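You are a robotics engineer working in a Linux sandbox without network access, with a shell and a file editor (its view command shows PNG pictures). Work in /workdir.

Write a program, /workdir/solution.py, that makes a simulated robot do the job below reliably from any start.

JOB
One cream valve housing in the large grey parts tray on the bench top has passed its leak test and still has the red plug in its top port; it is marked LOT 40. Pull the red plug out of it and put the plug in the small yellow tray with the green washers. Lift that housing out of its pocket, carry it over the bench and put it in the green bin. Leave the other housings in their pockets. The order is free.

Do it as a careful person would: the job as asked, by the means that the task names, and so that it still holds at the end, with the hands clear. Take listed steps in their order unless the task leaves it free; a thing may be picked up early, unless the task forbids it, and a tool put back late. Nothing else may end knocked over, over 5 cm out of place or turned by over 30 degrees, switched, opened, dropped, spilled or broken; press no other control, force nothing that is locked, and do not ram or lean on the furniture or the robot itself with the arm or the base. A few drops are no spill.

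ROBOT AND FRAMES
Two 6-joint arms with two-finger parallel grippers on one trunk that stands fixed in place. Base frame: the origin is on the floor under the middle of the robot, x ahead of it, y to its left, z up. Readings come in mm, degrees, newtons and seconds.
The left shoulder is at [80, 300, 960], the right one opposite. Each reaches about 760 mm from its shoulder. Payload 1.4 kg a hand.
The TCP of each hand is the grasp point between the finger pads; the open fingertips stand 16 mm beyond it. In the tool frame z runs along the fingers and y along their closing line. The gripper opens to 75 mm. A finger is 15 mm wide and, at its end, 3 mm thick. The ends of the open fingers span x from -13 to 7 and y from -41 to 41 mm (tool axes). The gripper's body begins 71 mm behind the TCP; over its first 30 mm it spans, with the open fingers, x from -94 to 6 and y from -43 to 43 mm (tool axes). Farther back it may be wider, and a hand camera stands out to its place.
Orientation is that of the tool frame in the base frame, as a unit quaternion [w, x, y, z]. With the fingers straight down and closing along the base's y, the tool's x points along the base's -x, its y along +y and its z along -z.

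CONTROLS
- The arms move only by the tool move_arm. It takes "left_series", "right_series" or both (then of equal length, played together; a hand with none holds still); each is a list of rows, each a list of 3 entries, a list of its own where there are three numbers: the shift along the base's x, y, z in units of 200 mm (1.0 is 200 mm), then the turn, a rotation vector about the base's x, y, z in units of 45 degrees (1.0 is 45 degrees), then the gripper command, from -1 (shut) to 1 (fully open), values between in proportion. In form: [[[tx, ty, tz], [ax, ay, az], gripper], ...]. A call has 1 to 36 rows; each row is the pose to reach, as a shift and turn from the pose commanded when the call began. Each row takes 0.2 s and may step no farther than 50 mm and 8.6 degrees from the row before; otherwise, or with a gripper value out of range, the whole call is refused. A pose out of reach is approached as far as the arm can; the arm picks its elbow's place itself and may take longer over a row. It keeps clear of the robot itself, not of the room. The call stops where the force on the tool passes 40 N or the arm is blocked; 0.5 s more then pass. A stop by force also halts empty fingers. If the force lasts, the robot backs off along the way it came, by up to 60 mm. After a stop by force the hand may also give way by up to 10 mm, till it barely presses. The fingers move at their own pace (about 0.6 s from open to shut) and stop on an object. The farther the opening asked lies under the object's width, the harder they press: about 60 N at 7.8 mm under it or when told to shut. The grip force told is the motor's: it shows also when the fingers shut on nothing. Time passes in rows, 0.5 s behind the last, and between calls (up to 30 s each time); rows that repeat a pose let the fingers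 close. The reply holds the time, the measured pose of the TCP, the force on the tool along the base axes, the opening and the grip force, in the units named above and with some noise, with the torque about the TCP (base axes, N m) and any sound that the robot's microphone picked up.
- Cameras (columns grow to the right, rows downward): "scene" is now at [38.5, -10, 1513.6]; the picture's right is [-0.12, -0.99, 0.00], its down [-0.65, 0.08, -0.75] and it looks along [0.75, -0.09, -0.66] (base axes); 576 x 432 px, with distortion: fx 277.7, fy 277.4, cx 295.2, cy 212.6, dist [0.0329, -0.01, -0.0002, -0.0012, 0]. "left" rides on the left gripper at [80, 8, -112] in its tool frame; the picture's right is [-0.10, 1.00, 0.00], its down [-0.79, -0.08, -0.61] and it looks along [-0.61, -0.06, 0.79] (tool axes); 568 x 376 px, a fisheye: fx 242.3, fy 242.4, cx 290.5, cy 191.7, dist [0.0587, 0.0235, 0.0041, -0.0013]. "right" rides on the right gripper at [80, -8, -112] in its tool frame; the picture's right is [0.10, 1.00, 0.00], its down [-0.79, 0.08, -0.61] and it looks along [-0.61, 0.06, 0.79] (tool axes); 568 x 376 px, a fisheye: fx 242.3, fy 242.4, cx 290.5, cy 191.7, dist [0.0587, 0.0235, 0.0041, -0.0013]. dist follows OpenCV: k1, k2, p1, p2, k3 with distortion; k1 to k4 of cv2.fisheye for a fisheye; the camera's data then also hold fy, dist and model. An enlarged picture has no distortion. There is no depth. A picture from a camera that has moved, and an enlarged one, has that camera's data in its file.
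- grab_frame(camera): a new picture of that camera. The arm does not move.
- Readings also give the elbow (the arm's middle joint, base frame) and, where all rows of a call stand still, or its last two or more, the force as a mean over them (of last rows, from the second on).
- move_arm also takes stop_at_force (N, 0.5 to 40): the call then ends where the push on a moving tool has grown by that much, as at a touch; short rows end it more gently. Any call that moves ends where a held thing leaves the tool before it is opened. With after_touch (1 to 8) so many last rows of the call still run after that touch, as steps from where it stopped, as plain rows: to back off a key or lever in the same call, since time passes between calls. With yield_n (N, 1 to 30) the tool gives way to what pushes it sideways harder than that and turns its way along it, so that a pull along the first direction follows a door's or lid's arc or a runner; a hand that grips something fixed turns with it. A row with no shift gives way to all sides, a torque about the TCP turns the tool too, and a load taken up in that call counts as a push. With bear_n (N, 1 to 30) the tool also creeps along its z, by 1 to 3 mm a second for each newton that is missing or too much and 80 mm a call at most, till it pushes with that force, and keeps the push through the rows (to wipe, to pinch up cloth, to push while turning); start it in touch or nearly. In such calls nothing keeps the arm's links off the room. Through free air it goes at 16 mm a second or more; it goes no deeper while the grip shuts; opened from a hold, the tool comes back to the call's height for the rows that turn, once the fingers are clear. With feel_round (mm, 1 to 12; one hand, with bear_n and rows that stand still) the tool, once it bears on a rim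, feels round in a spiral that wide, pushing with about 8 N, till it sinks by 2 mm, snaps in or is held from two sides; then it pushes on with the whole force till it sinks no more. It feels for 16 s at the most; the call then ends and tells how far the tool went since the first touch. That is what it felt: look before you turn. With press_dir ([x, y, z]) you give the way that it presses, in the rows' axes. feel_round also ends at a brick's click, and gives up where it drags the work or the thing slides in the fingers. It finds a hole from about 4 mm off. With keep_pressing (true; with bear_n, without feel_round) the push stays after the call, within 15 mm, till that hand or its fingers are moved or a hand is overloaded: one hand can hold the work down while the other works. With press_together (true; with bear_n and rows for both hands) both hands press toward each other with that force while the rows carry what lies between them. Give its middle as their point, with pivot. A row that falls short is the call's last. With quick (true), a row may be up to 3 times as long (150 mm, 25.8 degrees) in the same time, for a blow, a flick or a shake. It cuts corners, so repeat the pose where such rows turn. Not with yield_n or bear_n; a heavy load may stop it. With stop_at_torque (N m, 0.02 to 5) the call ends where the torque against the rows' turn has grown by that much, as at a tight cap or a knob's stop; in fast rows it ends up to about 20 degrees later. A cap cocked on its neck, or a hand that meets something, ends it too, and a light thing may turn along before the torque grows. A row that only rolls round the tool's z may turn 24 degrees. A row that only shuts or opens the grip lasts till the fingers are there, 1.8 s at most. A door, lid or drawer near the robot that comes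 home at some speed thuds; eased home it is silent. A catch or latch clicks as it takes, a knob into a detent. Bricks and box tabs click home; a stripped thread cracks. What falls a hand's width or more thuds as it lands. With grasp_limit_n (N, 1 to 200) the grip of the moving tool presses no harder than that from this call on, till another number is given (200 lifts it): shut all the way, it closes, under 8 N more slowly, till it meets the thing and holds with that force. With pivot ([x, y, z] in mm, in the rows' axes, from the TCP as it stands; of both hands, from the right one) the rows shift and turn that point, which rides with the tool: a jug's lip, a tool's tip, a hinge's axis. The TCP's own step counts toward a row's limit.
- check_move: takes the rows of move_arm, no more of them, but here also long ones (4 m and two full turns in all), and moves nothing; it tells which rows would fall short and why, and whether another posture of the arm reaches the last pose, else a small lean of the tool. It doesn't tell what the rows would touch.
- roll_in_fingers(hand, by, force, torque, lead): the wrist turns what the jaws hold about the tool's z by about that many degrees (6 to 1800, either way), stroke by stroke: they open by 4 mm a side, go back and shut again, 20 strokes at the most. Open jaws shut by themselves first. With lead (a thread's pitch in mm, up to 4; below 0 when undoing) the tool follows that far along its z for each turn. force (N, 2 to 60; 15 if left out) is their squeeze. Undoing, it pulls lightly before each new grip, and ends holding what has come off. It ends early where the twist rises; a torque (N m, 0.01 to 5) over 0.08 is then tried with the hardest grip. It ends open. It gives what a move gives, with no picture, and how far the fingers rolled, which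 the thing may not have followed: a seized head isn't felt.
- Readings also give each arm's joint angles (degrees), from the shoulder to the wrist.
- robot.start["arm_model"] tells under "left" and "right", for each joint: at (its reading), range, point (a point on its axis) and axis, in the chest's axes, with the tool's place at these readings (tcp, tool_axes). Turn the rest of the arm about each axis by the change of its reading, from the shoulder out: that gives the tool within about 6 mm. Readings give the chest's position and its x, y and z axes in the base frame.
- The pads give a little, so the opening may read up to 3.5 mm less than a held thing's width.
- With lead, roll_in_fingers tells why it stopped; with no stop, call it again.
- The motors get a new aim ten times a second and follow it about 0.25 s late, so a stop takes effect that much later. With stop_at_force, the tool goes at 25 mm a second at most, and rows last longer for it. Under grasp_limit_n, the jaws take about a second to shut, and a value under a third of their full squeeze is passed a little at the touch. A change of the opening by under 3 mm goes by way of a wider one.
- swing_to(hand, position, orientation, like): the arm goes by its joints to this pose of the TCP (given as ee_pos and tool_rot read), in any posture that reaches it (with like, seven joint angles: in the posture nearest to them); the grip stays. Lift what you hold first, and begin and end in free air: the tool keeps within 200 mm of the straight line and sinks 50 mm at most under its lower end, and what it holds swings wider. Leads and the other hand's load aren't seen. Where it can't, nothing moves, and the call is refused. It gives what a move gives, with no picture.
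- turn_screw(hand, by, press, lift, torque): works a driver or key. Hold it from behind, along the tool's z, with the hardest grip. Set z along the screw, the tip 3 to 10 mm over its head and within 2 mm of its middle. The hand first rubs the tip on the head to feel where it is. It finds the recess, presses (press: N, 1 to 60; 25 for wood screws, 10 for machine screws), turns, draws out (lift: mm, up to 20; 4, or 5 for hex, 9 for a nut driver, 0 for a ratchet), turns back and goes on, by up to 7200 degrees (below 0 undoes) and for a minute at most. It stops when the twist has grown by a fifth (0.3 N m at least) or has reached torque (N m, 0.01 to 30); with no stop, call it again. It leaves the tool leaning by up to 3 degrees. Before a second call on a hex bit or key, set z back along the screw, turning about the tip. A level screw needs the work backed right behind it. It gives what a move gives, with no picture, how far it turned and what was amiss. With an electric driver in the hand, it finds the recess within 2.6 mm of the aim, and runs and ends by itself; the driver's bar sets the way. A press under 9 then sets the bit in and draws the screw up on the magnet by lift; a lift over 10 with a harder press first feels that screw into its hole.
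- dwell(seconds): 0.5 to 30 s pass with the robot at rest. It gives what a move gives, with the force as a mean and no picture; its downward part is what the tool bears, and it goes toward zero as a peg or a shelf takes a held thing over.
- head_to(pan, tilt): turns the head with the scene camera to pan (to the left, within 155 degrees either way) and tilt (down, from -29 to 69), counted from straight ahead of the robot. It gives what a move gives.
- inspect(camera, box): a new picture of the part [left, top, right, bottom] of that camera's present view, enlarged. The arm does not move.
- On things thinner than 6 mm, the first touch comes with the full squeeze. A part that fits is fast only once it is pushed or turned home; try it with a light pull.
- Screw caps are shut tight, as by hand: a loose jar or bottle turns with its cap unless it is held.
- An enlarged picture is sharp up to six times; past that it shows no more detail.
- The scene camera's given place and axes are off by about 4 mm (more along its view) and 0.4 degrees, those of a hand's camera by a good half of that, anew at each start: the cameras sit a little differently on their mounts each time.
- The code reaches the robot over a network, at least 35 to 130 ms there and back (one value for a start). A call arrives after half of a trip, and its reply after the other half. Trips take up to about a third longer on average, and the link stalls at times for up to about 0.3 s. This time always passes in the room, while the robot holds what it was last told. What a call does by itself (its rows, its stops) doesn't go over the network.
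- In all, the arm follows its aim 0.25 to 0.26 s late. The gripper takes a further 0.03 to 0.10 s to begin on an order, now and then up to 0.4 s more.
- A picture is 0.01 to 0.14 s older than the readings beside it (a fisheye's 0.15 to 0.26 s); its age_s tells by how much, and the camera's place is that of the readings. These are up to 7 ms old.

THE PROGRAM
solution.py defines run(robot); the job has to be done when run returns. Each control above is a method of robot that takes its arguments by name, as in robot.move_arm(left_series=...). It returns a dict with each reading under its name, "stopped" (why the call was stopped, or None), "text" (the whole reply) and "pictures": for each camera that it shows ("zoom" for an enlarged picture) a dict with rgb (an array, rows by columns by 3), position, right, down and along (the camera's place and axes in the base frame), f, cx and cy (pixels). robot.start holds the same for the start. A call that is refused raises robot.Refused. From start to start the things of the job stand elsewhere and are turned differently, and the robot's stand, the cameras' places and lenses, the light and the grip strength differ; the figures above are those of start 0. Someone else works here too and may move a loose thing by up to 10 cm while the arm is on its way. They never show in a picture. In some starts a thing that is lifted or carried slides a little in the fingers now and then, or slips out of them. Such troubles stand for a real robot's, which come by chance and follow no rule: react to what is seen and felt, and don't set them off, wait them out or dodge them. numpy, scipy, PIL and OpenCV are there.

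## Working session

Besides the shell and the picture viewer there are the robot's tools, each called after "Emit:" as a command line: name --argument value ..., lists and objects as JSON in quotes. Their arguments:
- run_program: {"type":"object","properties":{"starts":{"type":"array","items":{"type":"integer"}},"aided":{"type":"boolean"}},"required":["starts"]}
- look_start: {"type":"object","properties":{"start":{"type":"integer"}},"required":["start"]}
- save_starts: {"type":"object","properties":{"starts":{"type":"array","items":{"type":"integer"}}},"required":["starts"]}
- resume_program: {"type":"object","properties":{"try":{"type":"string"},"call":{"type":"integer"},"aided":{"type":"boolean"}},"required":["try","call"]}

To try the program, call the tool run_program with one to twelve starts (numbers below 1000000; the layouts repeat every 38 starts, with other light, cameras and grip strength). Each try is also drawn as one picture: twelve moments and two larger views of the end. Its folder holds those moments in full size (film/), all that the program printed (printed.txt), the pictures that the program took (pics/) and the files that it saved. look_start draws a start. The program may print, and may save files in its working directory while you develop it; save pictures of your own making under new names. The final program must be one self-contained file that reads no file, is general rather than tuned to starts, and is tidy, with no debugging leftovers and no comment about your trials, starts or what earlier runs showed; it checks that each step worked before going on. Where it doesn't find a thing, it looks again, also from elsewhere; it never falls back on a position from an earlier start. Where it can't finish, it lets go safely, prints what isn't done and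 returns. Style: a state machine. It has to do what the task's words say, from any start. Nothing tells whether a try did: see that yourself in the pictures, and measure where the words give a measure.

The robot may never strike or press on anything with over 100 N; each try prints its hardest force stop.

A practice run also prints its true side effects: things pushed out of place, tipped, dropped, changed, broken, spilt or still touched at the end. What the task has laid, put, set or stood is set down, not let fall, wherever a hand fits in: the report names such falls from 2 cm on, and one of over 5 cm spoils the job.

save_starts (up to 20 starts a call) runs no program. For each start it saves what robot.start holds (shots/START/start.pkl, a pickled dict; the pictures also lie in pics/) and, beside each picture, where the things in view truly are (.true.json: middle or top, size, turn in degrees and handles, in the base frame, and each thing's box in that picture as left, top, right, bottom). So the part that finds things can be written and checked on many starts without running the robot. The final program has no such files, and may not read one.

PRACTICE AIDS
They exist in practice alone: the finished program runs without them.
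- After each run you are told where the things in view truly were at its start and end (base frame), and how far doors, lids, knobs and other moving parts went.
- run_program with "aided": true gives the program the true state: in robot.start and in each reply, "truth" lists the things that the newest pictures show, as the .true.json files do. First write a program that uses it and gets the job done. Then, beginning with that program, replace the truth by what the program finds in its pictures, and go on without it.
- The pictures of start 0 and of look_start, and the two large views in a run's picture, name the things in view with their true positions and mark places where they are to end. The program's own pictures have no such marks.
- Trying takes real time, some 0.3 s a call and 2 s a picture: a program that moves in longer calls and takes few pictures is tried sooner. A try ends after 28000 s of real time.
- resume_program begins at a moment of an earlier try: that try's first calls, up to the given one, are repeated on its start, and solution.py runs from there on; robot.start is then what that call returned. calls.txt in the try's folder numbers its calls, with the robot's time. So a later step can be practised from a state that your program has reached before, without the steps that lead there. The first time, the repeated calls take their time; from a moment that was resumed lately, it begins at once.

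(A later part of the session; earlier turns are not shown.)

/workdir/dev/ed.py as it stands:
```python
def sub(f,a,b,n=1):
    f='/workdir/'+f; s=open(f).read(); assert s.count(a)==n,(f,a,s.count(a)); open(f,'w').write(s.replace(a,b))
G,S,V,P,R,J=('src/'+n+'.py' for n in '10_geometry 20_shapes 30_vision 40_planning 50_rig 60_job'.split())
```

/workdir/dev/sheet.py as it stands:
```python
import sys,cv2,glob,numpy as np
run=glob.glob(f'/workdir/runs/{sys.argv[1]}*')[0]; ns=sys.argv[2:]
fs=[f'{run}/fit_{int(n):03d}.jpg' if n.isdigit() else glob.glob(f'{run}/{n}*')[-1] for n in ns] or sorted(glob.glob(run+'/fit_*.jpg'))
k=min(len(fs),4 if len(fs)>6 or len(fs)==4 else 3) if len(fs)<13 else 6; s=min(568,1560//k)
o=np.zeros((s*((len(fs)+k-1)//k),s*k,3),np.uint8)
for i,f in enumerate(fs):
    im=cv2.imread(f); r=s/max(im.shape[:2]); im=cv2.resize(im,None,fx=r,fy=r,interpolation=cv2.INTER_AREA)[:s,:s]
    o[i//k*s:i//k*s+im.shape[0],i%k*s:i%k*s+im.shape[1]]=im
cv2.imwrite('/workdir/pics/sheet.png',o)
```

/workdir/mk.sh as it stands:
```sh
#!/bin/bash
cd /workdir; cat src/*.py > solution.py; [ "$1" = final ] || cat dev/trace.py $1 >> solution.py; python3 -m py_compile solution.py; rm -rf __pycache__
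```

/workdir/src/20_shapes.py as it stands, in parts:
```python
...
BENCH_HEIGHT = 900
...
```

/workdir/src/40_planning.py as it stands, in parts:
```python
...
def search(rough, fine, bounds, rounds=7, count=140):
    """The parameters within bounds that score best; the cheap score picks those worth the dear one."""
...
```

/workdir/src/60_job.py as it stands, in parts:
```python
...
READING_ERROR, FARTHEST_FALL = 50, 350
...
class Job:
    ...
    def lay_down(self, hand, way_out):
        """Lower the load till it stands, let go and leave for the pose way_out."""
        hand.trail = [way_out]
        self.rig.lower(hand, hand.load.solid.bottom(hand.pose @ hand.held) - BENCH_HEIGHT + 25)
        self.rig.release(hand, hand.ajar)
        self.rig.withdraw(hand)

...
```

```bash
cd /workdir && for s in 16 20; do echo == $s; sed -n '/STATE pick_housing/,/STATE pull_plug/p' runs/036_start$s/trace.txt | grep -E "STATE|SLID|SETB|grip|lowered|loose|held|pick|TEXT|MOVED|scene housing" | head -24 | cut -c1-190; done
```

```text
== 16
 11    8.6 STATE pick_housing
 11    8.6   pick left 9.0 [-54,0,17][180,68,180] 75
 29   27.2   grip left 0 37.8 [473,215,959][172,61,175]
 38   35.0   grip left 0 37.6 [472,215,972][172,60,175]
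 38   35.0    SLID 12 37.6
 57   50.5   lowered 53.1 of 63.45446487590459
 58   51.6   grip left 75 74.8 [477,214,972][172,61,175]
 59   53.4 SETBACK in pick_housing the housing slid to the fingertips and was put back
 59   53.4 STATE recover
 59   53.4 STATE back_out
 59   53.4 STATE survey
 67   55.5   see scene housing OK [528,213,968][-2,0,0] [0.88, 0.42, 0.35, 0.42] 0.89 d [5, 1, -5, 0, 0, -2] ([531.0, 209.0, 960.0], -2.0, 0)
 67   55.5   see scene housing OK [528,213,968][-2,0,0] [0.89, 0.89, 0.89, 0.89] 0.89 d [0, 0, -1, 0, 0, 0] ([531.0, 209.0, 960.0], -2.0, 0)
 67   55.5   loose? housing [523,211,974][-2,0,0]
 67   55.5 STATE pick_housing
 67   55.5   pick left 9.0 [-54,0,17][180,68,180] 75
 80   71.2   grip left 0 37.4 [480,214,959][176,60,176]
 83   74.2   held left [-59,1,14][178,67,178] 37.1
 83   74.2 STATE pull_plug
== 20
 11    9.1 STATE pick_housing
 11    9.1   pick left 9.0 [-54,0,17][180,68,180] 75
 25   24.5   grip left 0 37.7 [520,163,984][176,65,177]
 30   29.2   grip left 0 37.1 [520,163,994][176,65,177]
 30   29.2    SLID 10 37.1
 50   45.2   lowered 55.3 of 96.75310428924433
 51   46.3   grip left 75 75.0 [521,162,994][177,67,179]
 52   48.1 SETBACK in pick_housing the housing slid to the fingertips and was put back
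 52   48.1 STATE recover
 52   48.1 STATE back_out
 52   48.1 STATE survey
 60   50.6   see scene housing OK [573,160,964][-2,0,0] [0.97, 0.51, 0.38, 0.46] 0.97 d [10, 4, -9, 0, 0, -2] ([579.0, 161.0, 960.0], -1.0, 0)
 60   50.6   see scene housing OK [576,161,962][-2,0,0] [0.96, 0.96, 0.97, 0.96] 0.97 d [2, 1, -3, 0, -1, 0] ([579.0, 161.0, 960.0], -1.0, 0)
 60   50.6   loose? housing [564,158,974][-2,0,0]
 60   50.6 STATE pick_housing
 60   50.6   pick left 9.0 [-54,0,17][180,68,180] 75
 71   65.6   grip left 0 37.3 [523,162,986][174,66,177]
 74   68.6   held left [-55,-1,19][179,68,179] 37.3
 74   68.6 STATE pull_plug
```

```bash
cd /workdir && python3 - <<'E'
exec(open('/workdir/dev/ed.py').read())
sub(J,"- BENCH_HEIGHT + 25)","- BENCH_HEIGHT + READING_ERROR)")
E
./mk.sh dev/drop.py
```

```text
(no output)
```

Emit:
run_program --starts '[10,11,13,14,15,16]' --aided true

```text
start 10: the program ran to its end; ended at 219 s after 203 calls; force stops 0; side effects: none; picture: runs/037_start10/film.png
truly, at the start (base frame, mm): valve housing middle [526.0, 163.0, 960.0], turned 0.0 degrees; red port plug middle [521.0, 163.0, 993.0], turned 0.0 degrees; yellow small parts tray middle [501.0, 3.0, 912.0], turned 80.0 degrees; green parts bin middle [525.0, -269.0, 962.0], turned 41.0 degrees; valve housing middle [526.0, 373.0, 960.0], turned 0.0 degrees; parts tray middle [575.0, 320.0, 911.0], turned 90.0 degrees; valve housing middle [526.0, 478.0, 960.0], turned 0.0 degrees; top spares drawer middle [567.0, -363.0, 762.0], slid to 0.0 (shut 0.0, open 400.0); fibre sealing washer middle [489.0, 35.0, 908.0], turned 80.0 degrees; fibre sealing washer middle [529.0, 28.0, 905.0], turned 80.0 degrees; top tool drawer middle [567.0, 82.0, 762.0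], slid to 0.0 (shut 0.0, open 400.0); fibre sealing washer middle [508.0, -2.0, 905.0], turned 80.0 degrees; fibre sealing washer middle [475.0, -23.0, 905.0], turned 80.0 degrees; fibre sealing washer middle [513.0, -31.0, 908.0], turned 80.0 degrees; second spares drawer middle [561.0, -363.0, 589.0], slid to 0.0 (shut 0.0, open 400.0); rubber stamp middle [700.0, -385.0, 939.0], turned -90.0 degrees
truly, at the end (base frame, mm): valve housing middle [533.0, -268.0, 955.0], turned 129.0 degrees; red port plug middle [499.0, -4.0, 920.0], turned -36.0 degrees; yellow small parts tray middle [501.0, 3.0, 912.0], turned 80.0 degrees; green parts bin middle [525.0, -269.0, 962.0], turned 41.0 degrees; valve housing middle [526.0, 477.0, 960.0], turned 0.0 degrees; valve housing middle [526.0, 372.0, 960.0], turned 0.0 degrees; parts tray middle [575.0, 320.0, 911.0], turned 90.0 degrees
truly, parts that move: top spares drawer slides from 0 (shut) to 400 (open) mm: 0 at the start, 0 to 0 on the way, 0 at the end; top tool drawer slides from 0 (shut) to 400 (open) mm: 0 at the start, 0 to 0 on the way, 0 at the end; second spares drawer slides from 0 (shut) to 400 (open) mm: 0 at the start, 0 to 0 on the way, 0 at the end; second tool drawer slides from 0 (shut) to 400 (open) mm: 0 at the start, 0 to 0 on the way, 0 at the end; parts scale tare button slides from 0 (shut) to 2 (open) mm: -0 at the start, -0 to -0 on the way, -0 at the end
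pull_plug: the housing slipped out of the left hand
Done: plug in the tray, housing in the bin

start 11: the program ran to its end; ended at 209 s after 181 calls; force stops 0; side effects: none; picture: runs/037_start11/film.png
truly, at the start (base frame, mm): valve housing middle [526.0, 163.0, 960.0], turned 0.0 degrees; red port plug middle [521.0, 163.0, 993.0], turned 0.0 degrees; yellow small parts tray middle [508.0, -21.0, 912.0], turned -40.0 degrees; green parts bin middle [536.0, -230.0, 962.0], turned 177.0 degrees; valve housing middle [526.0, 373.0, 960.0], turned 0.0 degrees; parts tray middle [575.0, 320.0, 911.0], turned 90.0 degrees; valve housing middle [526.0, 478.0, 960.0], turned 0.0 degrees; top spares drawer middle [567.0, -363.0, 762.0], slid to 0.0 (shut 0.0, open 400.0); fibre sealing washer middle [515.0, -57.0, 905.0], turned -40.0 degrees; fibre sealing washer middle [469.0, -14.0, 905.0], turned -40.0 degrees; fibre sealing washer middle [473.0, -15.0, 908.0], turned -40.0 degrees; fibre sealing washer middle [500.0, -25.0, 905.0], turned -40.0 degrees; fibre sealing washer middle [499.0, 14.0, 905.0], turned -40.0 degrees; fibre sealing washer middle [542.0, -27.0, 908.0], turned -40.0 degrees; top tool drawer middle [567.0, 82.0, 762.0], slid to 0.0 (shut 0.0, open 400.0); second spares drawer middle [561.0, -363.0, 589.0], slid to 0.0 (shut 0.0, open 400.0)
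truly, at the end (base frame, mm): valve housing middle [554.0, -226.0, 955.0], turned -118.0 degrees; red port plug middle [498.0, -16.0, 920.0], turned -107.0 degrees; yellow small parts tray middle [508.0, -21.0, 912.0], turned -40.0 degrees; green parts bin middle [536.0, -230.0, 962.0], turned 177.0 degrees; valve housing middle [526.0, 478.0, 960.0], turned 0.0 degrees; valve housing middle [526.0, 373.0, 960.0], turned 0.0 degrees; parts tray middle [575.0, 320.0, 911.0], turned 90.0 degrees
truly, parts that move: top spares drawer slides from 0 (shut) to 400 (open) mm: 0 at the start, 0 to 0 on the way, 0 at the end; top tool drawer slides from 0 (shut) to 400 (open) mm: 0 at the start, 0 to 0 on the way, 0 at the end; second spares drawer slides from 0 (shut) to 400 (open) mm: 0 at the start, 0 to 0 on the way, 0 at the end; second tool drawer slides from 0 (shut) to 400 (open) mm: 0 at the start, 0 to 0 on the way, 0 at the end; parts scale tare button slides from 0 (shut) to 2 (open) mm: -0 at the start, -0 to -0 on the way, -0 at the end
pull_plug: the housing slipped out of the left hand
Done: plug in the tray, housing in the bin

start 13: the program ran to its end; ended at 276 s after 252 calls; force stops 0; side effects: none; picture: runs/037_start13/film.png
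truly, at the start (base frame, mm): valve housing middle [476.0, 213.0, 960.0], turned 0.0 degrees; red port plug middle [471.0, 213.0, 993.0], turned 0.0 degrees; yellow small parts tray middle [503.0, 19.0, 912.0], turned -172.0 degrees; green parts bin middle [495.0, -249.0, 962.0], turned -95.0 degrees; parts tray middle [525.0, 370.0, 911.0], turned 90.0 degrees; valve housing middle [476.0, 423.0, 960.0], turned 0.0 degrees; top spares drawer middle [517.0, -313.0, 762.0], slid to 0.0 (shut 0.0, open 400.0); fibre sealing washer middle [471.0, 38.0, 905.0], turned -172.0 degrees; top tool drawer middle [517.0, 132.0, 762.0], slid to 0.0 (shut 0.0, open 400.0); fibre sealing washer middle [506.0, 27.0, 905.0], turned -172.0 degrees; fibre sealing washer middle [476.0, -2.0, 908.0], turned -172.0 degrees; fibre sealing washer middle [531.0, 41.0, 908.0], turned -172.0 degrees; valve housing middle [476.0, 528.0, 960.0], turned 0.0 degrees; fibre sealing washer middle [536.0, 2.0, 905.0], turned -172.0 degrees; second spares drawer middle [511.0, -313.0, 589.0], slid to 0.0 (shut 0.0, open 400.0); second tool drawer middle [511.0, 132.0, 589.0], slid to 0.0 (shut 0.0, open 400.0)
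truly, at the end (base frame, mm): valve housing middle [477.0, -236.0, 955.0], turned 167.0 degrees; red port plug middle [494.0, 16.0, 919.0], turned -53.0 degrees; yellow small parts tray middle [503.0, 19.0, 912.0], turned -172.0 degrees; green parts bin middle [495.0, -249.0, 962.0], turned -95.0 degrees; valve housing middle [476.0, 528.0, 960.0], turned -1.0 degrees; valve housing middle [475.0, 423.0, 960.0], turned 0.0 degrees; parts tray middle [523.0, 370.0, 911.0], turned 89.0 degrees; rubber stamp middle [650.0, -335.0, 939.0], turned -90.0 degrees
truly, parts that move: top spares drawer slides from 0 (shut) to 400 (open) mm: 0 at the start, 0 to 0 on the way, 0 at the end; top tool drawer slides from 0 (shut) to 400 (open) mm: 0 at the start, 0 to 0 on the way, 0 at the end; second spares drawer slides from 0 (shut) to 400 (open) mm: 0 at the start, 0 to 0 on the way, 0 at the end; second tool drawer slides from 0 (shut) to 400 (open) mm: 0 at the start, 0 to 0 on the way, 0 at the end; parts scale tare button slides from 0 (shut) to 2 (open) mm: -0 at the start, -0 to -0 on the way, -0 at the end
pick_housing: the housing slipped out of the left hand
pick_housing: the housing slipped out of the left hand
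stow_plug: the housing slipped out of the left hand
stow_housing: the right hand is held back
stow_housing: the housing slipped out of the right hand
The housing fell into its place and was not set down
Done: plug in the tray, housing in the bin

start 14: the program ran to its end; ended at 317 s after 278 calls; force stops 0; side effects: none; picture: runs/037_start14/film.png
truly, at the start (base frame, mm): valve housing middle [526.0, 113.0, 960.0], turned 0.0 degrees; red port plug middle [521.0, 113.0, 993.0], turned 0.0 degrees; yellow small parts tray middle [612.0, -36.0, 912.0], turned 164.0 degrees; green parts bin middle [500.0, -310.0, 962.0], turned -164.0 degrees; valve housing middle [526.0, 323.0, 960.0], turned 0.0 degrees; valve housing middle [526.0, 428.0, 960.0], turned 0.0 degrees; parts tray middle [575.0, 270.0, 911.0], turned 90.0 degrees; top spares drawer middle [567.0, -413.0, 762.0], slid to 0.0 (shut 0.0, open 400.0); top tool drawer middle [567.0, 32.0, 762.0], slid to 0.0 (shut 0.0, open 400.0); second spares drawer middle [561.0, -413.0, 589.0], slid to 0.0 (shut 0.0, open 400.0); rubber stamp middle [700.0, -435.0, 939.0], turned -90.0 degrees; fibre sealing washer middle [590.0, -6.0, 905.0], turned 164.0 degrees; fibre sealing washer middle [579.0, -44.0, 908.0], turned 164.0 degrees
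truly, at the end (base frame, mm): valve housing middle [538.0, -303.0, 929.0], turned -76.0 degrees; red port plug middle [617.0, -31.0, 920.0], turned -102.0 degrees; yellow small parts tray middle [612.0, -36.0, 912.0], turned 164.0 degrees; green parts bin middle [520.0, -305.0, 962.0], turned -165.0 degrees; valve housing middle [526.0, 428.0, 960.0], turned 0.0 degrees; valve housing middle [526.0, 324.0, 960.0], turned -1.0 degrees; parts tray middle [575.0, 271.0, 911.0], turned 90.0 degrees
truly, parts that move: top spares drawer slides from 0 (shut) to 400 (open) mm: 0 at the start, 0 to 0 on the way, 0 at the end; top tool drawer slides from 0 (shut) to 400 (open) mm: 0 at the start, 0 to 0 on the way, 0 at the end; second spares drawer slides from 0 (shut) to 400 (open) mm: 0 at the start, 0 to 0 on the way, 0 at the end; second tool drawer slides from 0 (shut) to 400 (open) mm: 0 at the start, 0 to 0 on the way, 0 at the end; parts scale tare button slides from 0 (shut) to 2 (open) mm: -0 at the start, -0 to -0 on the way, -0 at the end
hand_over: the housing slipped out of the left hand
stow_housing: the right hand is held back
stow_housing: the right hand is held back
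stow_housing: the right hand is held back
Done: plug in the tray, housing in the bin

start 15: the program ran to its end; ended at 188 s after 201 calls; force stops 0; side effects: housing plugged was dropped, not set down; valve housing was let fall 14 cm into its place; picture: runs/037_start15/film.png
truly, at the start (base frame, mm): valve housing middle [526.0, 163.0, 960.0], turned 0.0 degrees; red port plug middle [521.0, 163.0, 993.0], turned 0.0 degrees; yellow small parts tray middle [539.0, -1.0, 912.0], turned -125.0 degrees; green parts bin middle [501.0, -247.0, 962.0], turned 134.0 degrees; valve housing middle [526.0, 373.0, 960.0], turned 0.0 degrees; parts tray middle [575.0, 320.0, 911.0], turned 90.0 degrees; valve housing middle [526.0, 478.0, 960.0], turned 0.0 degrees; top spares drawer middle [567.0, -363.0, 762.0], slid to 0.0 (shut 0.0, open 400.0); fibre sealing washer middle [542.0, 35.0, 908.0], turned -125.0 degrees; top tool drawer middle [567.0, 82.0, 762.0], slid to 0.0 (shut 0.0, open 400.0); fibre sealing washer middle [504.0, -12.0, 905.0], turned -125.0 degrees; fibre sealing washer middle [535.0, 7.0, 905.0], turned -125.0 degrees; fibre sealing washer middle [573.0, 11.0, 905.0], turned -125.0 degrees; second spares drawer middle [561.0, -363.0, 589.0], slid to 0.0 (shut 0.0, open 400.0); fibre sealing washer middle [536.0, -35.0, 908.0], turned -125.0 degrees; rubber stamp middle [700.0, -385.0, 939.0], turned -90.0 degrees
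truly, at the end (base frame, mm): valve housing middle [668.0, 8.0, 925.0], turned -89.0 degrees; red port plug middle [542.0, 1.0, 920.0], turned -51.0 degrees; yellow small parts tray middle [539.0, -1.0, 912.0], turned -125.0 degrees; green parts bin middle [501.0, -247.0, 962.0], turned 134.0 degrees; valve housing middle [526.0, 478.0, 960.0], turned 0.0 degrees; valve housing middle [526.0, 373.0, 960.0], turned 0.0 degrees; parts tray middle [575.0, 320.0, 911.0], turned 90.0 degrees
truly, parts that move: top spares drawer slides from 0 (shut) to 400 (open) mm: 0 at the start, 0 to 0 on the way, 0 at the end; top tool drawer slides from 0 (shut) to 400 (open) mm: 0 at the start, 0 to 0 on the way, 0 at the end; second spares drawer slides from 0 (shut) to 400 (open) mm: 0 at the start, 0 to 0 on the way, 0 at the end; second tool drawer slides from 0 (shut) to 400 (open) mm: 0 at the start, 0 to 0 on the way, 0 at the end; parts scale tare button slides from 0 (shut) to 2 (open) mm: -0 at the start, -0 to -0 on the way, -0 at the end
stow_housing: the housing slipped out of the right hand
pick_housing: no hand can get at the housing
pick_housing: no hand can get at the housing
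pick_housing: no hand can get at the housing
pick_housing: no hand can get at the housing
pick_housing: no hand can get at the housing
pick_housing: no hand can get at the housing
Not done: the housing was not seen in the green bin

start 16: the program ran to its end; ended at 170 s after 189 calls; force stops 0; side effects: housing plugged/cap was dropped, not set down; picture: runs/037_start16/film.png
truly, at the start (base frame, mm): valve housing middle [526.0, 213.0, 960.0], turned 0.0 degrees; red port plug middle [521.0, 213.0, 993.0], turned 0.0 degrees; yellow small parts tray middle [490.0, 65.0, 912.0], turned -3.0 degrees; green parts bin middle [518.0, -211.0, 962.0], turned 10.0 degrees; valve housing middle [526.0, 423.0, 960.0], turned 0.0 degrees; fibre sealing washer middle [461.0, 87.0, 905.0], turned -3.0 degrees; parts tray middle [575.0, 370.0, 911.0], turned 90.0 degrees; top spares drawer middle [567.0, -313.0, 762.0], slid to 0.0 (shut 0.0, open 400.0); fibre sealing washer middle [455.0, 47.0, 905.0], turned -3.0 degrees; fibre sealing washer middle [458.0, 49.0, 908.0], turned -3.0 degrees; fibre sealing washer middle [486.0, 57.0, 905.0], turned -3.0 degrees; fibre sealing washer middle [521.0, 80.0, 908.0], turned -3.0 degrees; valve housing middle [526.0, 528.0, 960.0], turned 0.0 degrees; fibre sealing washer middle [518.0, 41.0, 905.0], turned -3.0 degrees; top tool drawer middle [567.0, 132.0, 762.0], slid to 0.0 (shut 0.0, open 400.0); second spares drawer middle [561.0, -313.0, 589.0], slid to 0.0 (shut 0.0, open 400.0)
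truly, at the end (base frame, mm): valve housing middle [526.0, -203.0, 955.0], turned -97.0 degrees; red port plug middle [465.0, 125.0, 913.0], turned -108.0 degrees; yellow small parts tray middle [490.0, 65.0, 912.0], turned -3.0 degrees; green parts bin middle [518.0, -211.0, 962.0], turned 10.0 degrees; valve housing middle [526.0, 528.0, 960.0], turned 0.0 degrees; valve housing middle [526.0, 423.0, 960.0], turned 0.0 degrees; parts tray middle [575.0, 370.0, 911.0], turned 90.0 degrees
truly, parts that move: top spares drawer slides from 0 (shut) to 400 (open) mm: 0 at the start, 0 to 0 on the way, 0 at the end; top tool drawer slides from 0 (shut) to 400 (open) mm: 0 at the start, 0 to 0 on the way, 0 at the end; second spares drawer slides from 0 (shut) to 400 (open) mm: 0 at the start, 0 to 0 on the way, 0 at the end; second tool drawer slides from 0 (shut) to 400 (open) mm: 0 at the start, 0 to 0 on the way, 0 at the end; parts scale tare button slides from 0 (shut) to 2 (open) mm: -0 at the start, -0 to -0 on the way, -0 at the end
stow_plug: the plug slipped out of the right hand
pick_plug: no hand can get at the plug
pick_plug: no hand can get at the plug
pick_plug: no hand can get at the plug
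pick_plug: no hand can get at the plug
pick_plug: no hand can get at the plug
pick_plug: no hand can get at the plug
Not done: the plug was not seen in the yellow tray
```

```bash
cd /workdir && for s in 13 14; do echo == $s; tac runs/037_start$s/trace.txt | sed '/STATE pick_housing/q' | tac | grep -vE "see (left|right) housing OK|scene" | cut -c1-170 | head -64; done
```

```text
== 13
153  159.6 STATE pick_housing
153  159.6   pick left 7.9 [-56,0,19][180,62,180] 64
154  166.4   travel left [314,235,1038][130,63,145] [0, 1, -1, 0, 0, 0]
173  184.2   settle left [-0.7 -0.2 -0.7 -0.1  0.4 -0.5] room 85
174  185.7   grip left 0 36.9 [420,223,1000][137,63,153]
177  188.7   held left [-57,-1,22][-180,62,-179] 36.9
177  188.7 STATE hand_over
179  190.2   held left [-58,-1,22][-179,63,-178] 36.9
180  193.1   travel left [385,203,1051][83,39,131] [2, 2, 9, -2, 0, 0]
181  193.9   meet right 45.9 [62,0,36][0,30,180]
182  198.5   travel right [440,23,1098][-34,33,-135] [-3, -1, 0, -1, 1, 0]
195  210.2   settle right [ 0.7  0.9  0.3 -0.1  0.  -0. ] room 73
196  211.8   grip right 0 35.0 [447,102,1020][-36,38,-136]
197  213.5   grip left 64 64.0 [386,201,1056][81,39,129]
199  218.2   travel left [290,490,1130][-165,50,-180] [1, -1, 2, 1, 0, 0]
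201  219.3   held right [67,-1,34][-2,42,179] 31.2
201  219.3 STATE stow_housing
201  219.3   descent 17.2 [-3,1,57][-90,-13,-2]
202  225.5   travel right [423,-269,1171][168,44,172] [1, 6, -4, -2, 2, 0]
204  226.6   held right [64,-1,33][-2,42,179] 31.1
206  228.2   see right bin OK [498,-241,891][-96,2,-2] [1.0, 1.0, 0.78, 1.0] 1.0 d [2, 13, 1, 3, 2, -1] ([495.0, -249.0, 962.0], -95.0, 0)
206  228.2   descent 19.8 [2,1,56][-91,-12,0]
211  233.6   see right bin OK [498,-240,890][-96,2,-2] [0.98, 0.98, 0.98, 0.98] 0.98 d [0, 2, 0, 0, 0, 0] ([495.0, -249.0, 962.0], -95.0, 0)
214  237.0   see right bin OK [499,-244,891][-96,1,-2] [0.98, 0.98, 0.98, 0.98] 0.98 d [1, -4, 0, -1, 0, 0] ([495.0, -249.0, 962.0], -95.0, 0)
218  240.7   see right bin OK [500,-247,890][-97,2,-2] [0.9, 0.9, 0.9, 0.9] 0.9 d [1, -3, -1, 0, 0, -1] ([495.0, -249.0, 962.0], -95.0, 0)
221  246.1 SETBACK in settle the right hand is held back
221  246.1 STATE back_out
224  250.3 STATE stow_housing
224  250.3   descent 16.9 [5,12,55][-90,-9,-1]
225  252.7   travel right [409,-261,1163][170,44,175] [2, -2, 0, 0, 0, 0]
227  253.7   held right [65,-1,24][-5,78,177] 26.8
229  255.3   see right bin OK [499,-241,890][-96,1,-2] [1.0, 1.0, 0.92, 1.0] 1.0 d [2, 13, 0, 2, 2, -1] ([495.0, -249.0, 962.0], -95.0, 0)
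229  255.3   descent 11.5 [-14,11,71][-91,-28,3]
232  259.4   see right bin OK [499,-241,891][-96,1,-2] [0.97, 0.95, 0.97, 0.97] 0.97 d [0, 0, 0, 0, 0, 0] ([495.0, -249.0, 962.0], -95.0, 0)
236  263.3   see right bin OK [500,-244,891][-96,1,-2] [0.99, 0.91, 0.99, 0.99] 0.99 d [1, -3, 1, 0, 0, 0] ([495.0, -249.0, 962.0], -95.0, 0)
239  266.2   see right bin OK [502,-246,891][-96,1,-2] [0.89, 0.88, 0.89, 0.89] 0.89 d [2, -2, 0, 0, 0, -1] ([495.0, -249.0, 962.0], -95.0, 0)
240  266.2 SETBACK in call the housing slipped out of the right hand
240  266.2 STATE recover
240  266.2 STATE back_out
243  272.3 STATE survey
244  274.3   travel right [290,-490,1130][165,50,180] [2, -1, 0, 0, 1, 0]
250  274.3   stowed? housing True
252  274.3   stowed? plug True
252  274.3 STATE report
== 14
219  245.3 STATE pick_housing
219  245.3   pick right 5.1 [-64,-24,-28][126,-2,88] 38
220  255.8   travel right [345,112,1036][-173,53,179] [-3, 0, 3, 0, 1, 0]
234  268.2   settle right [ 0.1 -0.4 -0.  -0.  -0.   0. ] room 48
235  269.3   grip right 0 19.8 [426,112,982][-173,50,179]
238  272.4   held right [-64,-22,-24][127,-2,90] 19.8
238  272.4 STATE stow_housing
238  272.4   descent 7.1 [-7,15,64][86,29,-75]
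239  282.1   travel right [465,-219,1169][74,12,126] [-2, 5, -7, -1, 2, 0]
241  283.1   held right [-69,-22,-23][128,-2,91] 19.7
243  284.8   see right bin OK [520,-297,903][-166,2,-2] [0.99, 0.99, 0.75, 0.99] 0.99 d [-10, -6, 16, 2, -1, -1] ([520.0, -305.0, 962.0], -165.0, 0)
243  284.8   descent 8.5 [-7,0,66][85,29,-72]
247  291.7   see right bin OK [522,-297,904][-166,1,-2] [1.0, 0.99, 1.0, 1.0] 1.0 d [2, 0, 1, 0, 0, 0] ([520.0, -305.0, 962.0], -165.0, 0)
252  296.4   see right bin OK [522,-300,902][-166,2,-1] [1.0, 1.0, 1.0, 1.0] 1.0 d [0, -2, -2, 0, -1, 0] ([520.0, -305.0, 962.0], -165.0, 0)
256  300.0   see right bin OK [520,-302,903][-166,2,-1] [0.98, 0.97, 0.97, 0.97] 0.98 d [-3, -3, 1, -1, 0, 0] ([520.0, -305.0, 962.0], -165.0, 0)
257  301.8   settle right [ 0.4  0.4 -0.7  0.3 -0.3  0.2] room 27
265  307.8   lowered 24.0 of 24
266  309.0   grip right 34 33.6 [495,-255,995][80,19,159]
269  313.1 STATE survey
270  316.3   travel right [290,-490,1130][165,50,180] [-4, 1, 5, 2, 0, 0]
276  316.3   stowed? housing True
278  316.3   stowed? plug True
278  316.3 STATE report
```

```bash
cd /workdir && for s in 15 16; do echo == $s; grep -E "DROP|loose|pick " runs/037_start$s/trace.txt | head -6| cut -c1-170; ls runs/037_start$s/film | tail -3; done; python3 - <<'E'
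import cv2,glob,numpy as np
ims=[cv2.imread(sorted(glob.glob(f'/workdir/runs/037_start{s}/pics/*scene.png'))[-1]) for s in (15,16)]
cv2.imwrite('/workdir/pics/p.png',cv2.resize(np.hstack(ims),None,fx=1.3,fy=1.3))
E
```

```text
== 15
 11    8.6   pick left 9.0 [-54,0,17][180,68,180] 75
128  134.9    DROP ['stow_housing', 'right', 'mid', 1] [556,-30,1106][-82,11,40]
139  144.5   loose? housing None
143  147.4   loose? housing [666,8,926][-89,1,-100]
146  150.2 SETBACK in plan_pick no hand can get at the housing
153  150.2   loose? housing None
09_179s.png
10_183s.png
11_188s.png
== 16
 11    8.5   pick left 9.0 [-54,0,17][180,68,180] 75
 65   71.1    DROP ['stow_plug', 'right', 'mid', 1] [478,127,1095][-70,20,15]
 76   80.4   loose? plug [467,130,915][-30,41,24]
144  150.9   loose? plug [467,130,915][-30,41,23]
144  150.9 SETBACK in plan_pick no hand can get at the plug
153  150.9   loose? plug [467,130,915][-31,41,23]
09_166s.png
10_169s.png
11_170s.png
```

View /workdir/pics/p.png

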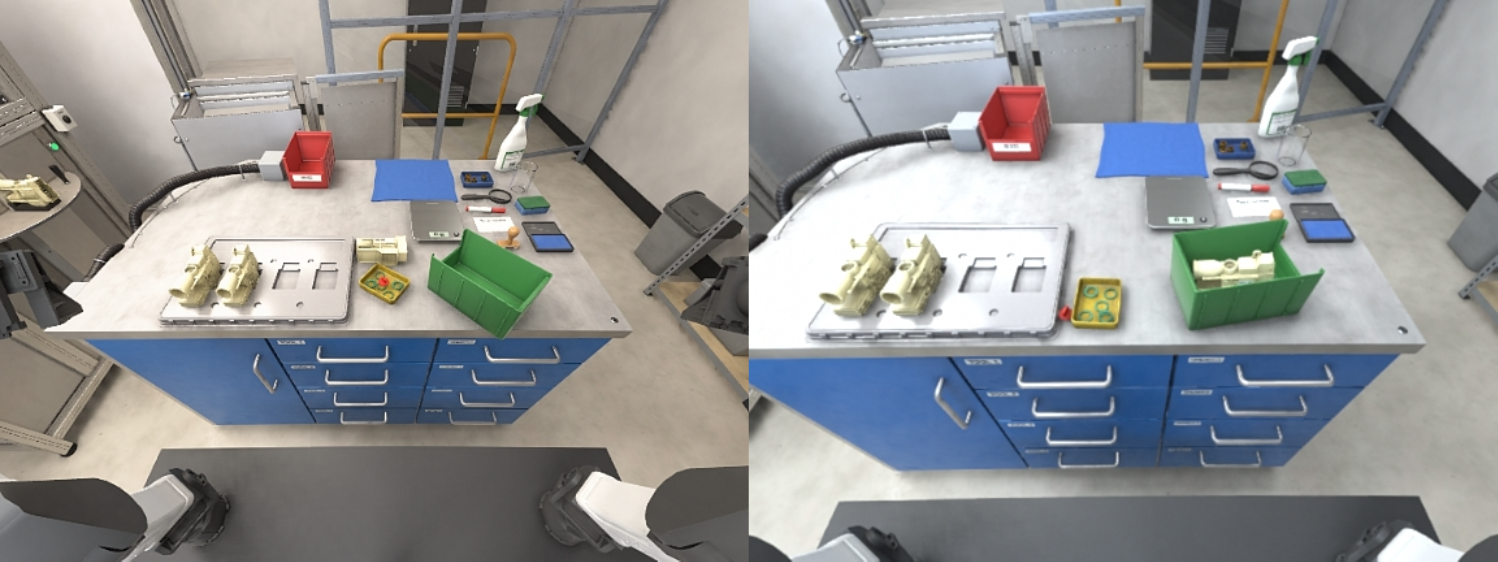

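```bash
cd /workdir && sed -n 1,156p src/20_shapes.py | sed -n '/^def finger_pieces/,/^$/p;/^HOUSING/,/^$/p;/housing_pieces/,/^$/p' | head -70; grep -n "tower\|Tower" src/20_shapes.py; cat > dev/q17.py <<'E'
import glob,re
rows=[]
for d in sorted(glob.glob('runs/0[23]*_start*')):
    try: L=open(d+'/trace.txt').read().split('\n')
    except: continue
    st=None;g=None;H=[]
    for l in L:
        if 'STATE' in l:
            st=l.split()[-1]
            if st=='hand_over' or st=='pick_housing':
                if g and H: rows.append((g,d[5:],H))
                g=None;H=[]
        m=re.search(r'grip right 0 ([\d.]+)',l)
        if m and st=='hand_over': g=float(m[1])
        m=re.search(r'held right (\S+) ([\d.]+)',l)
        if m and g and float(m[2])>8: H.append(m[1]+m[2])
    if g and H: rows.append((g,d[5:],H))
for g,d,H in sorted(rows):
    if g>31.6 or d>'030': print(g,d,*H[:2])
E
python3 dev/q17.py
```

```text
HOUSING_TOP = [
    chamfered((-70, 47.4), span(26.2), (-37.5, -18), 4.2),
    chamfered((-22.2, 47.4), span(22.7), (-19, 15.2), 2.4),
    box((46.4, 74), span(17.8), (-38, 15.2)),
    box((45.9, 73.9), span(13.7), (14.2, 39.5)),
    np.vstack([box((10.4, 46.9), span(16.4), (14.2, 28.1)), box((13.4, 46.9), span(13.4), [31.1])]),
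    lathe(2, (-5.1, 0), [(14.2, 13.9), (28.6, 13.9)]),
    lathe(0, (0, 17.9), [(-74, 18), (-37.2, 18), (-18.2, 12)]),
    lathe(1, (45.4, 42.5), [(7, 8.7), (10, 8.7)], 10),
    box((-57.7, -21.2), span(23.4), (9.5, 12.5))]
HOUSING_FOOT = [
    box((46.4, 74), span(17.8), (-41.4, -37)),
    np.vstack([box((-16.6, 46.3), span(25.9), [-36.5]), box((4.6, 46.3), span(25.9), [-51.5])])]
POCKETED = Solid(HOUSING_TOP)
HOUSING = Solid(HOUSING_TOP + HOUSING_FOOT)
POCKET_HEIGHT, PARTS_TRAY_HEIGHT = 60, 22

def finger_pieces(opening):
    blade = [(7, 16, 3), (-13, 16, 3), (-87, -51, 22), (7, -51, 22)]
    return [piece * [1, side, 1] for side in (1, -1) for piece in (
        np.array([(x, opening / 2 + k * thick, z) for x, z, thick in blade for k in (0, 1)]),
        box((-100, 7), (opening / 2, opening / 2 + 29), (-70, -51)))]

26.4 034_start1037 [61,-5,38][-1,30,179]26.5 [63,-4,42][-1,28,179]26.5
26.4 037_start10 [60,2,42][0,29,180]26.4 [62,0,45][1,32,-180]26.5
26.6 030_start1032 [63,-2,32][0,29,-180]26.6 [65,-2,42][0,32,-180]26.6
26.7 030_start1028 [59,1,32][0,30,180]26.7 [58,1,30][0,30,-180]26.7
26.8 033_start1038 [61,-1,35][0,31,-180]26.8 [65,-2,41][0,33,-180]26.6
26.8 033_start1041 [58,-2,36][0,30,-180]26.8 [59,-1,36][0,31,180]26.8
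26.8 033_start1042 [64,-1,35][0,30,-180]26.8 [65,-1,38][0,28,180]26.8
26.8 033_start1045 [64,1,36][-1,29,179]26.8 [63,3,37][0,28,180]26.8
26.8 034_start1049 [60,1,40][0,30,-180]26.8 [60,1,42][1,29,-180]26.8
26.9 030_start1030 [61,-2,32][-1,30,180]26.9 [63,0,35][0,29,180]26.9
26.9 033_start1039 [63,3,38][0,30,-180]26.8 [63,4,38][1,29,-179]26.8
26.9 033_start1049 [62,2,36][0,30,-180]26.6 [61,1,35][0,30,-180]26.6
26.9 035_start12 [64,-1,35][-1,30,179]26.9 [64,-2,34][-1,40,179]26.9
27.0 034_start1044 [62,0,35][0,30,180]26.7 [65,0,39][0,29,-180]26.7
27.0 036_start20 [63,2,37][0,29,-180]27.0 [65,1,39][0,33,-180]26.7
27.0 037_start11 [62,1,35][0,30,-180]27.0 [63,1,36][0,29,-180]27.0
27.1 034_start1042 [61,2,37][0,30,-180]27.1 [61,1,38][0,29,-179]27.2
27.1 035_start20 [60,-2,39][-1,30,179]26.8 [62,1,42][0,34,179]26.8
30.9 033_start1044 [60,-3,39][0,29,-180]30.9 [57,-3,39][0,40,179]30.9
31.0 030_start1036 [55,1,33][0,30,-180]31.0 [40,-1,40][0,30,-179]31.0
31.1 033_start1048 [59,2,35][0,31,-180]31.1 [58,3,36][1,29,-179]31.1
31.1 036_start16 [64,1,34][0,54,-180]27.1 [64,1,34][1,53,180]27.1
31.1 037_start15 [55,0,35][1,29,-180]31.1
31.2 030_start1029 [56,-3,30][-2,29,179]31.1 [32,1,30][-1,27,180]31.1
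31.2 033_start1040 [60,5,35][0,29,-180]31.2 [60,4,35][1,29,-179]31.2
31.3 030_start1035 [60,1,34][0,29,180]31.3 [61,-1,34][0,29,-180]31.3
31.3 033_start1043 [61,0,35][-1,30,180]31.3 [62,0,39][-1,29,180]31.3
31.3 033_start1046 [60,0,37][0,30,180]31.3 [60,1,35][1,29,-180]31.3
31.4 030_start1033 [60,-2,33][0,30,180]31.4 [60,-1,36][0,32,179]31.3
31.4 037_start16 [64,3,36][0,31,180]31.4 [64,3,36][0,30,180]31.4
31.5 030_start1027 [59,1,36][0,29,180]31.5 [60,0,36][1,28,-179]31.5
31.5 030_start1031 [56,1,32][1,30,-179]31.5 [58,1,32][1,30,-178]31.5
31.7 035_start16 [66,4,36][2,29,-179]31.8 [65,4,36][1,29,-179]31.8
32.2 030_start1034 [54,4,38][1,26,-179]31.7 [48,-3,28][0,41,-180]31.7
33.7 027_start18 [56,1,25][-5,27,176]30.9 [54,1,27][-4,26,176]30.9
34.6 030_start1037 [58,-3,31][1,66,-180]26.8 [57,-3,33][1,66,-179]26.8
34.9 020_start11 [57,1,35][0,30,-180]35.2 [42,1,43][0,-2,-180]35.2
35.0 025_start2 [60,-2,27][-1,31,179]35.0 [59,-1,28][0,30,179]35.0
35.0 026_start13 [58,0,32][1,30,-180]35.0 [50,-1,34][0,30,180]34.9
35.0 026_start6 [59,2,31][0,29,-180]35.0 [62,3,33][0,32,180]35.0
35.0 037_start13 [67,-1,34][-2,42,179]31.2 [64,-1,33][-2,42,179]31.1
35.1 026_start9 [61,-3,26][2,66,-177]35.1 [64,-2,25][3,67,-176]35.1
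35.1 029_start24 [58,1,26][0,32,180]35.1 [58,3,33][-1,31,179]31.2
35.2 027_start22 [58,-3,30][0,31,180]35.2 [59,-2,31][0,30,179]35.2
35.2 030_start1026 [61,3,32][-1,30,180]35.2 [61,2,32][-1,30,-180]35.2
48.2 033_start1047 [61,-1,25][1,31,-179]48.2 [64,-1,20][1,44,-179]48.2
48.4 023_start27 [54,-1,28][0,31,180]48.4 [54,0,26][0,32,-180]48.4
```

```bash
cd /workdir && python3 dev/sheet.py 037_start13 201 204 211 218 227 239; sed -n 216,226p runs/037_start13/calls.txt | cut -c1-200; sed -n '/STATE pick_housing/,$p' runs/037_start14/trace.txt | grep -E "pick |held|descent|SETB|MOVED|put_down|grip right" | sed -n 6,40p | cut -c1-130
```

```text
216 239.7 s move_arm
217 240.7 s dwell
218 240.8 s grab_frame
219 242.6 s move_arm
220 244.2 s move_arm
221 246.1 s move_arm
222 247.3 s move_arm
223 248.7 s move_arm
224 250.3 s move_arm
225 252.7 s move_arm
226 253.7 s dwell
 64   63.7   descent 20.6 [-8,-3,23][84,23,-7]
 67   69.0   held right [-5,-6,16][-90,51,180] 2.6
 69   70.5   descent 22.3 [-4,-2,23][88,19,-11]
 84   83.9   grip right 17 16.7 [612,-35,946][143,38,151]
 96   92.5   held left [-57,0,18][179,69,-179] 37.3
 99   94.3 SETBACK in call the housing slipped out of the left hand
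110  102.9   pick right 5.5 [-46,-27,-27][0,0,-96] 38
133  134.1   grip right 0 19.8 [473,250,963][-59,-5,-111]
136  137.1   held right [-49,-30,-31][0,-1,-90] 19.8
136  137.1   descent 4.4 [-8,-1,49][81,18,-83]
140  149.0   held right [-52,-14,-31][-22,-2,-89] 19.2
142  150.3   descent -1.8 [1,-2,61][128,3,-8]
151  164.1    MOVED green parts bin [500.0, -310.0, 962.0] -164.0 -> [506.0, -307.0, 962.0] -165.0
152  165.6 SETBACK in settle the right hand is held back
154  167.8   descent -1.9 [1,-3,66][125,9,-11]
157  175.6   held right [-51,-14,-30][-22,-1,-89] 19.2
159  177.1   descent -1.3 [4,5,63][126,6,-9]
169  191.0    MOVED green parts bin [506.0, -307.0, 962.0] -165.0 -> [513.0, -307.0, 962.0] -164.0
170  192.3 SETBACK in settle the right hand is held back
172  194.4   descent -1.5 [-1,3,65][134,10,-5]
175  200.8   held right [-47,-11,-31][-24,-1,-88] 19.1
177  202.2   descent -2.1 [-6,-4,62][129,3,-12]
184  215.1    MOVED green parts bin [513.0, -307.0, 962.0] -164.0 -> [520.0, -305.0, 962.0] -165.0
185  216.6 SETBACK in settle the right hand is held back
187  218.9 STATE put_down
207  237.8   grip right 38 38.2 [440,64,969][-21,-5,-88]
219  245.3   pick right 5.1 [-64,-24,-28][126,-2,88] 38
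235  269.3   grip right 0 19.8 [426,112,982][-173,50,179]
238  272.4   held right [-64,-22,-24][127,-2,90] 19.8
238  272.4   descent 7.1 [-7,15,64][86,29,-75]
241  283.1   held right [-69,-22,-23][128,-2,91] 19.7
243  284.8   descent 8.5 [-7,0,66][85,29,-72]
266  309.0   grip right 34 33.6 [495,-255,995][80,19,159]
```

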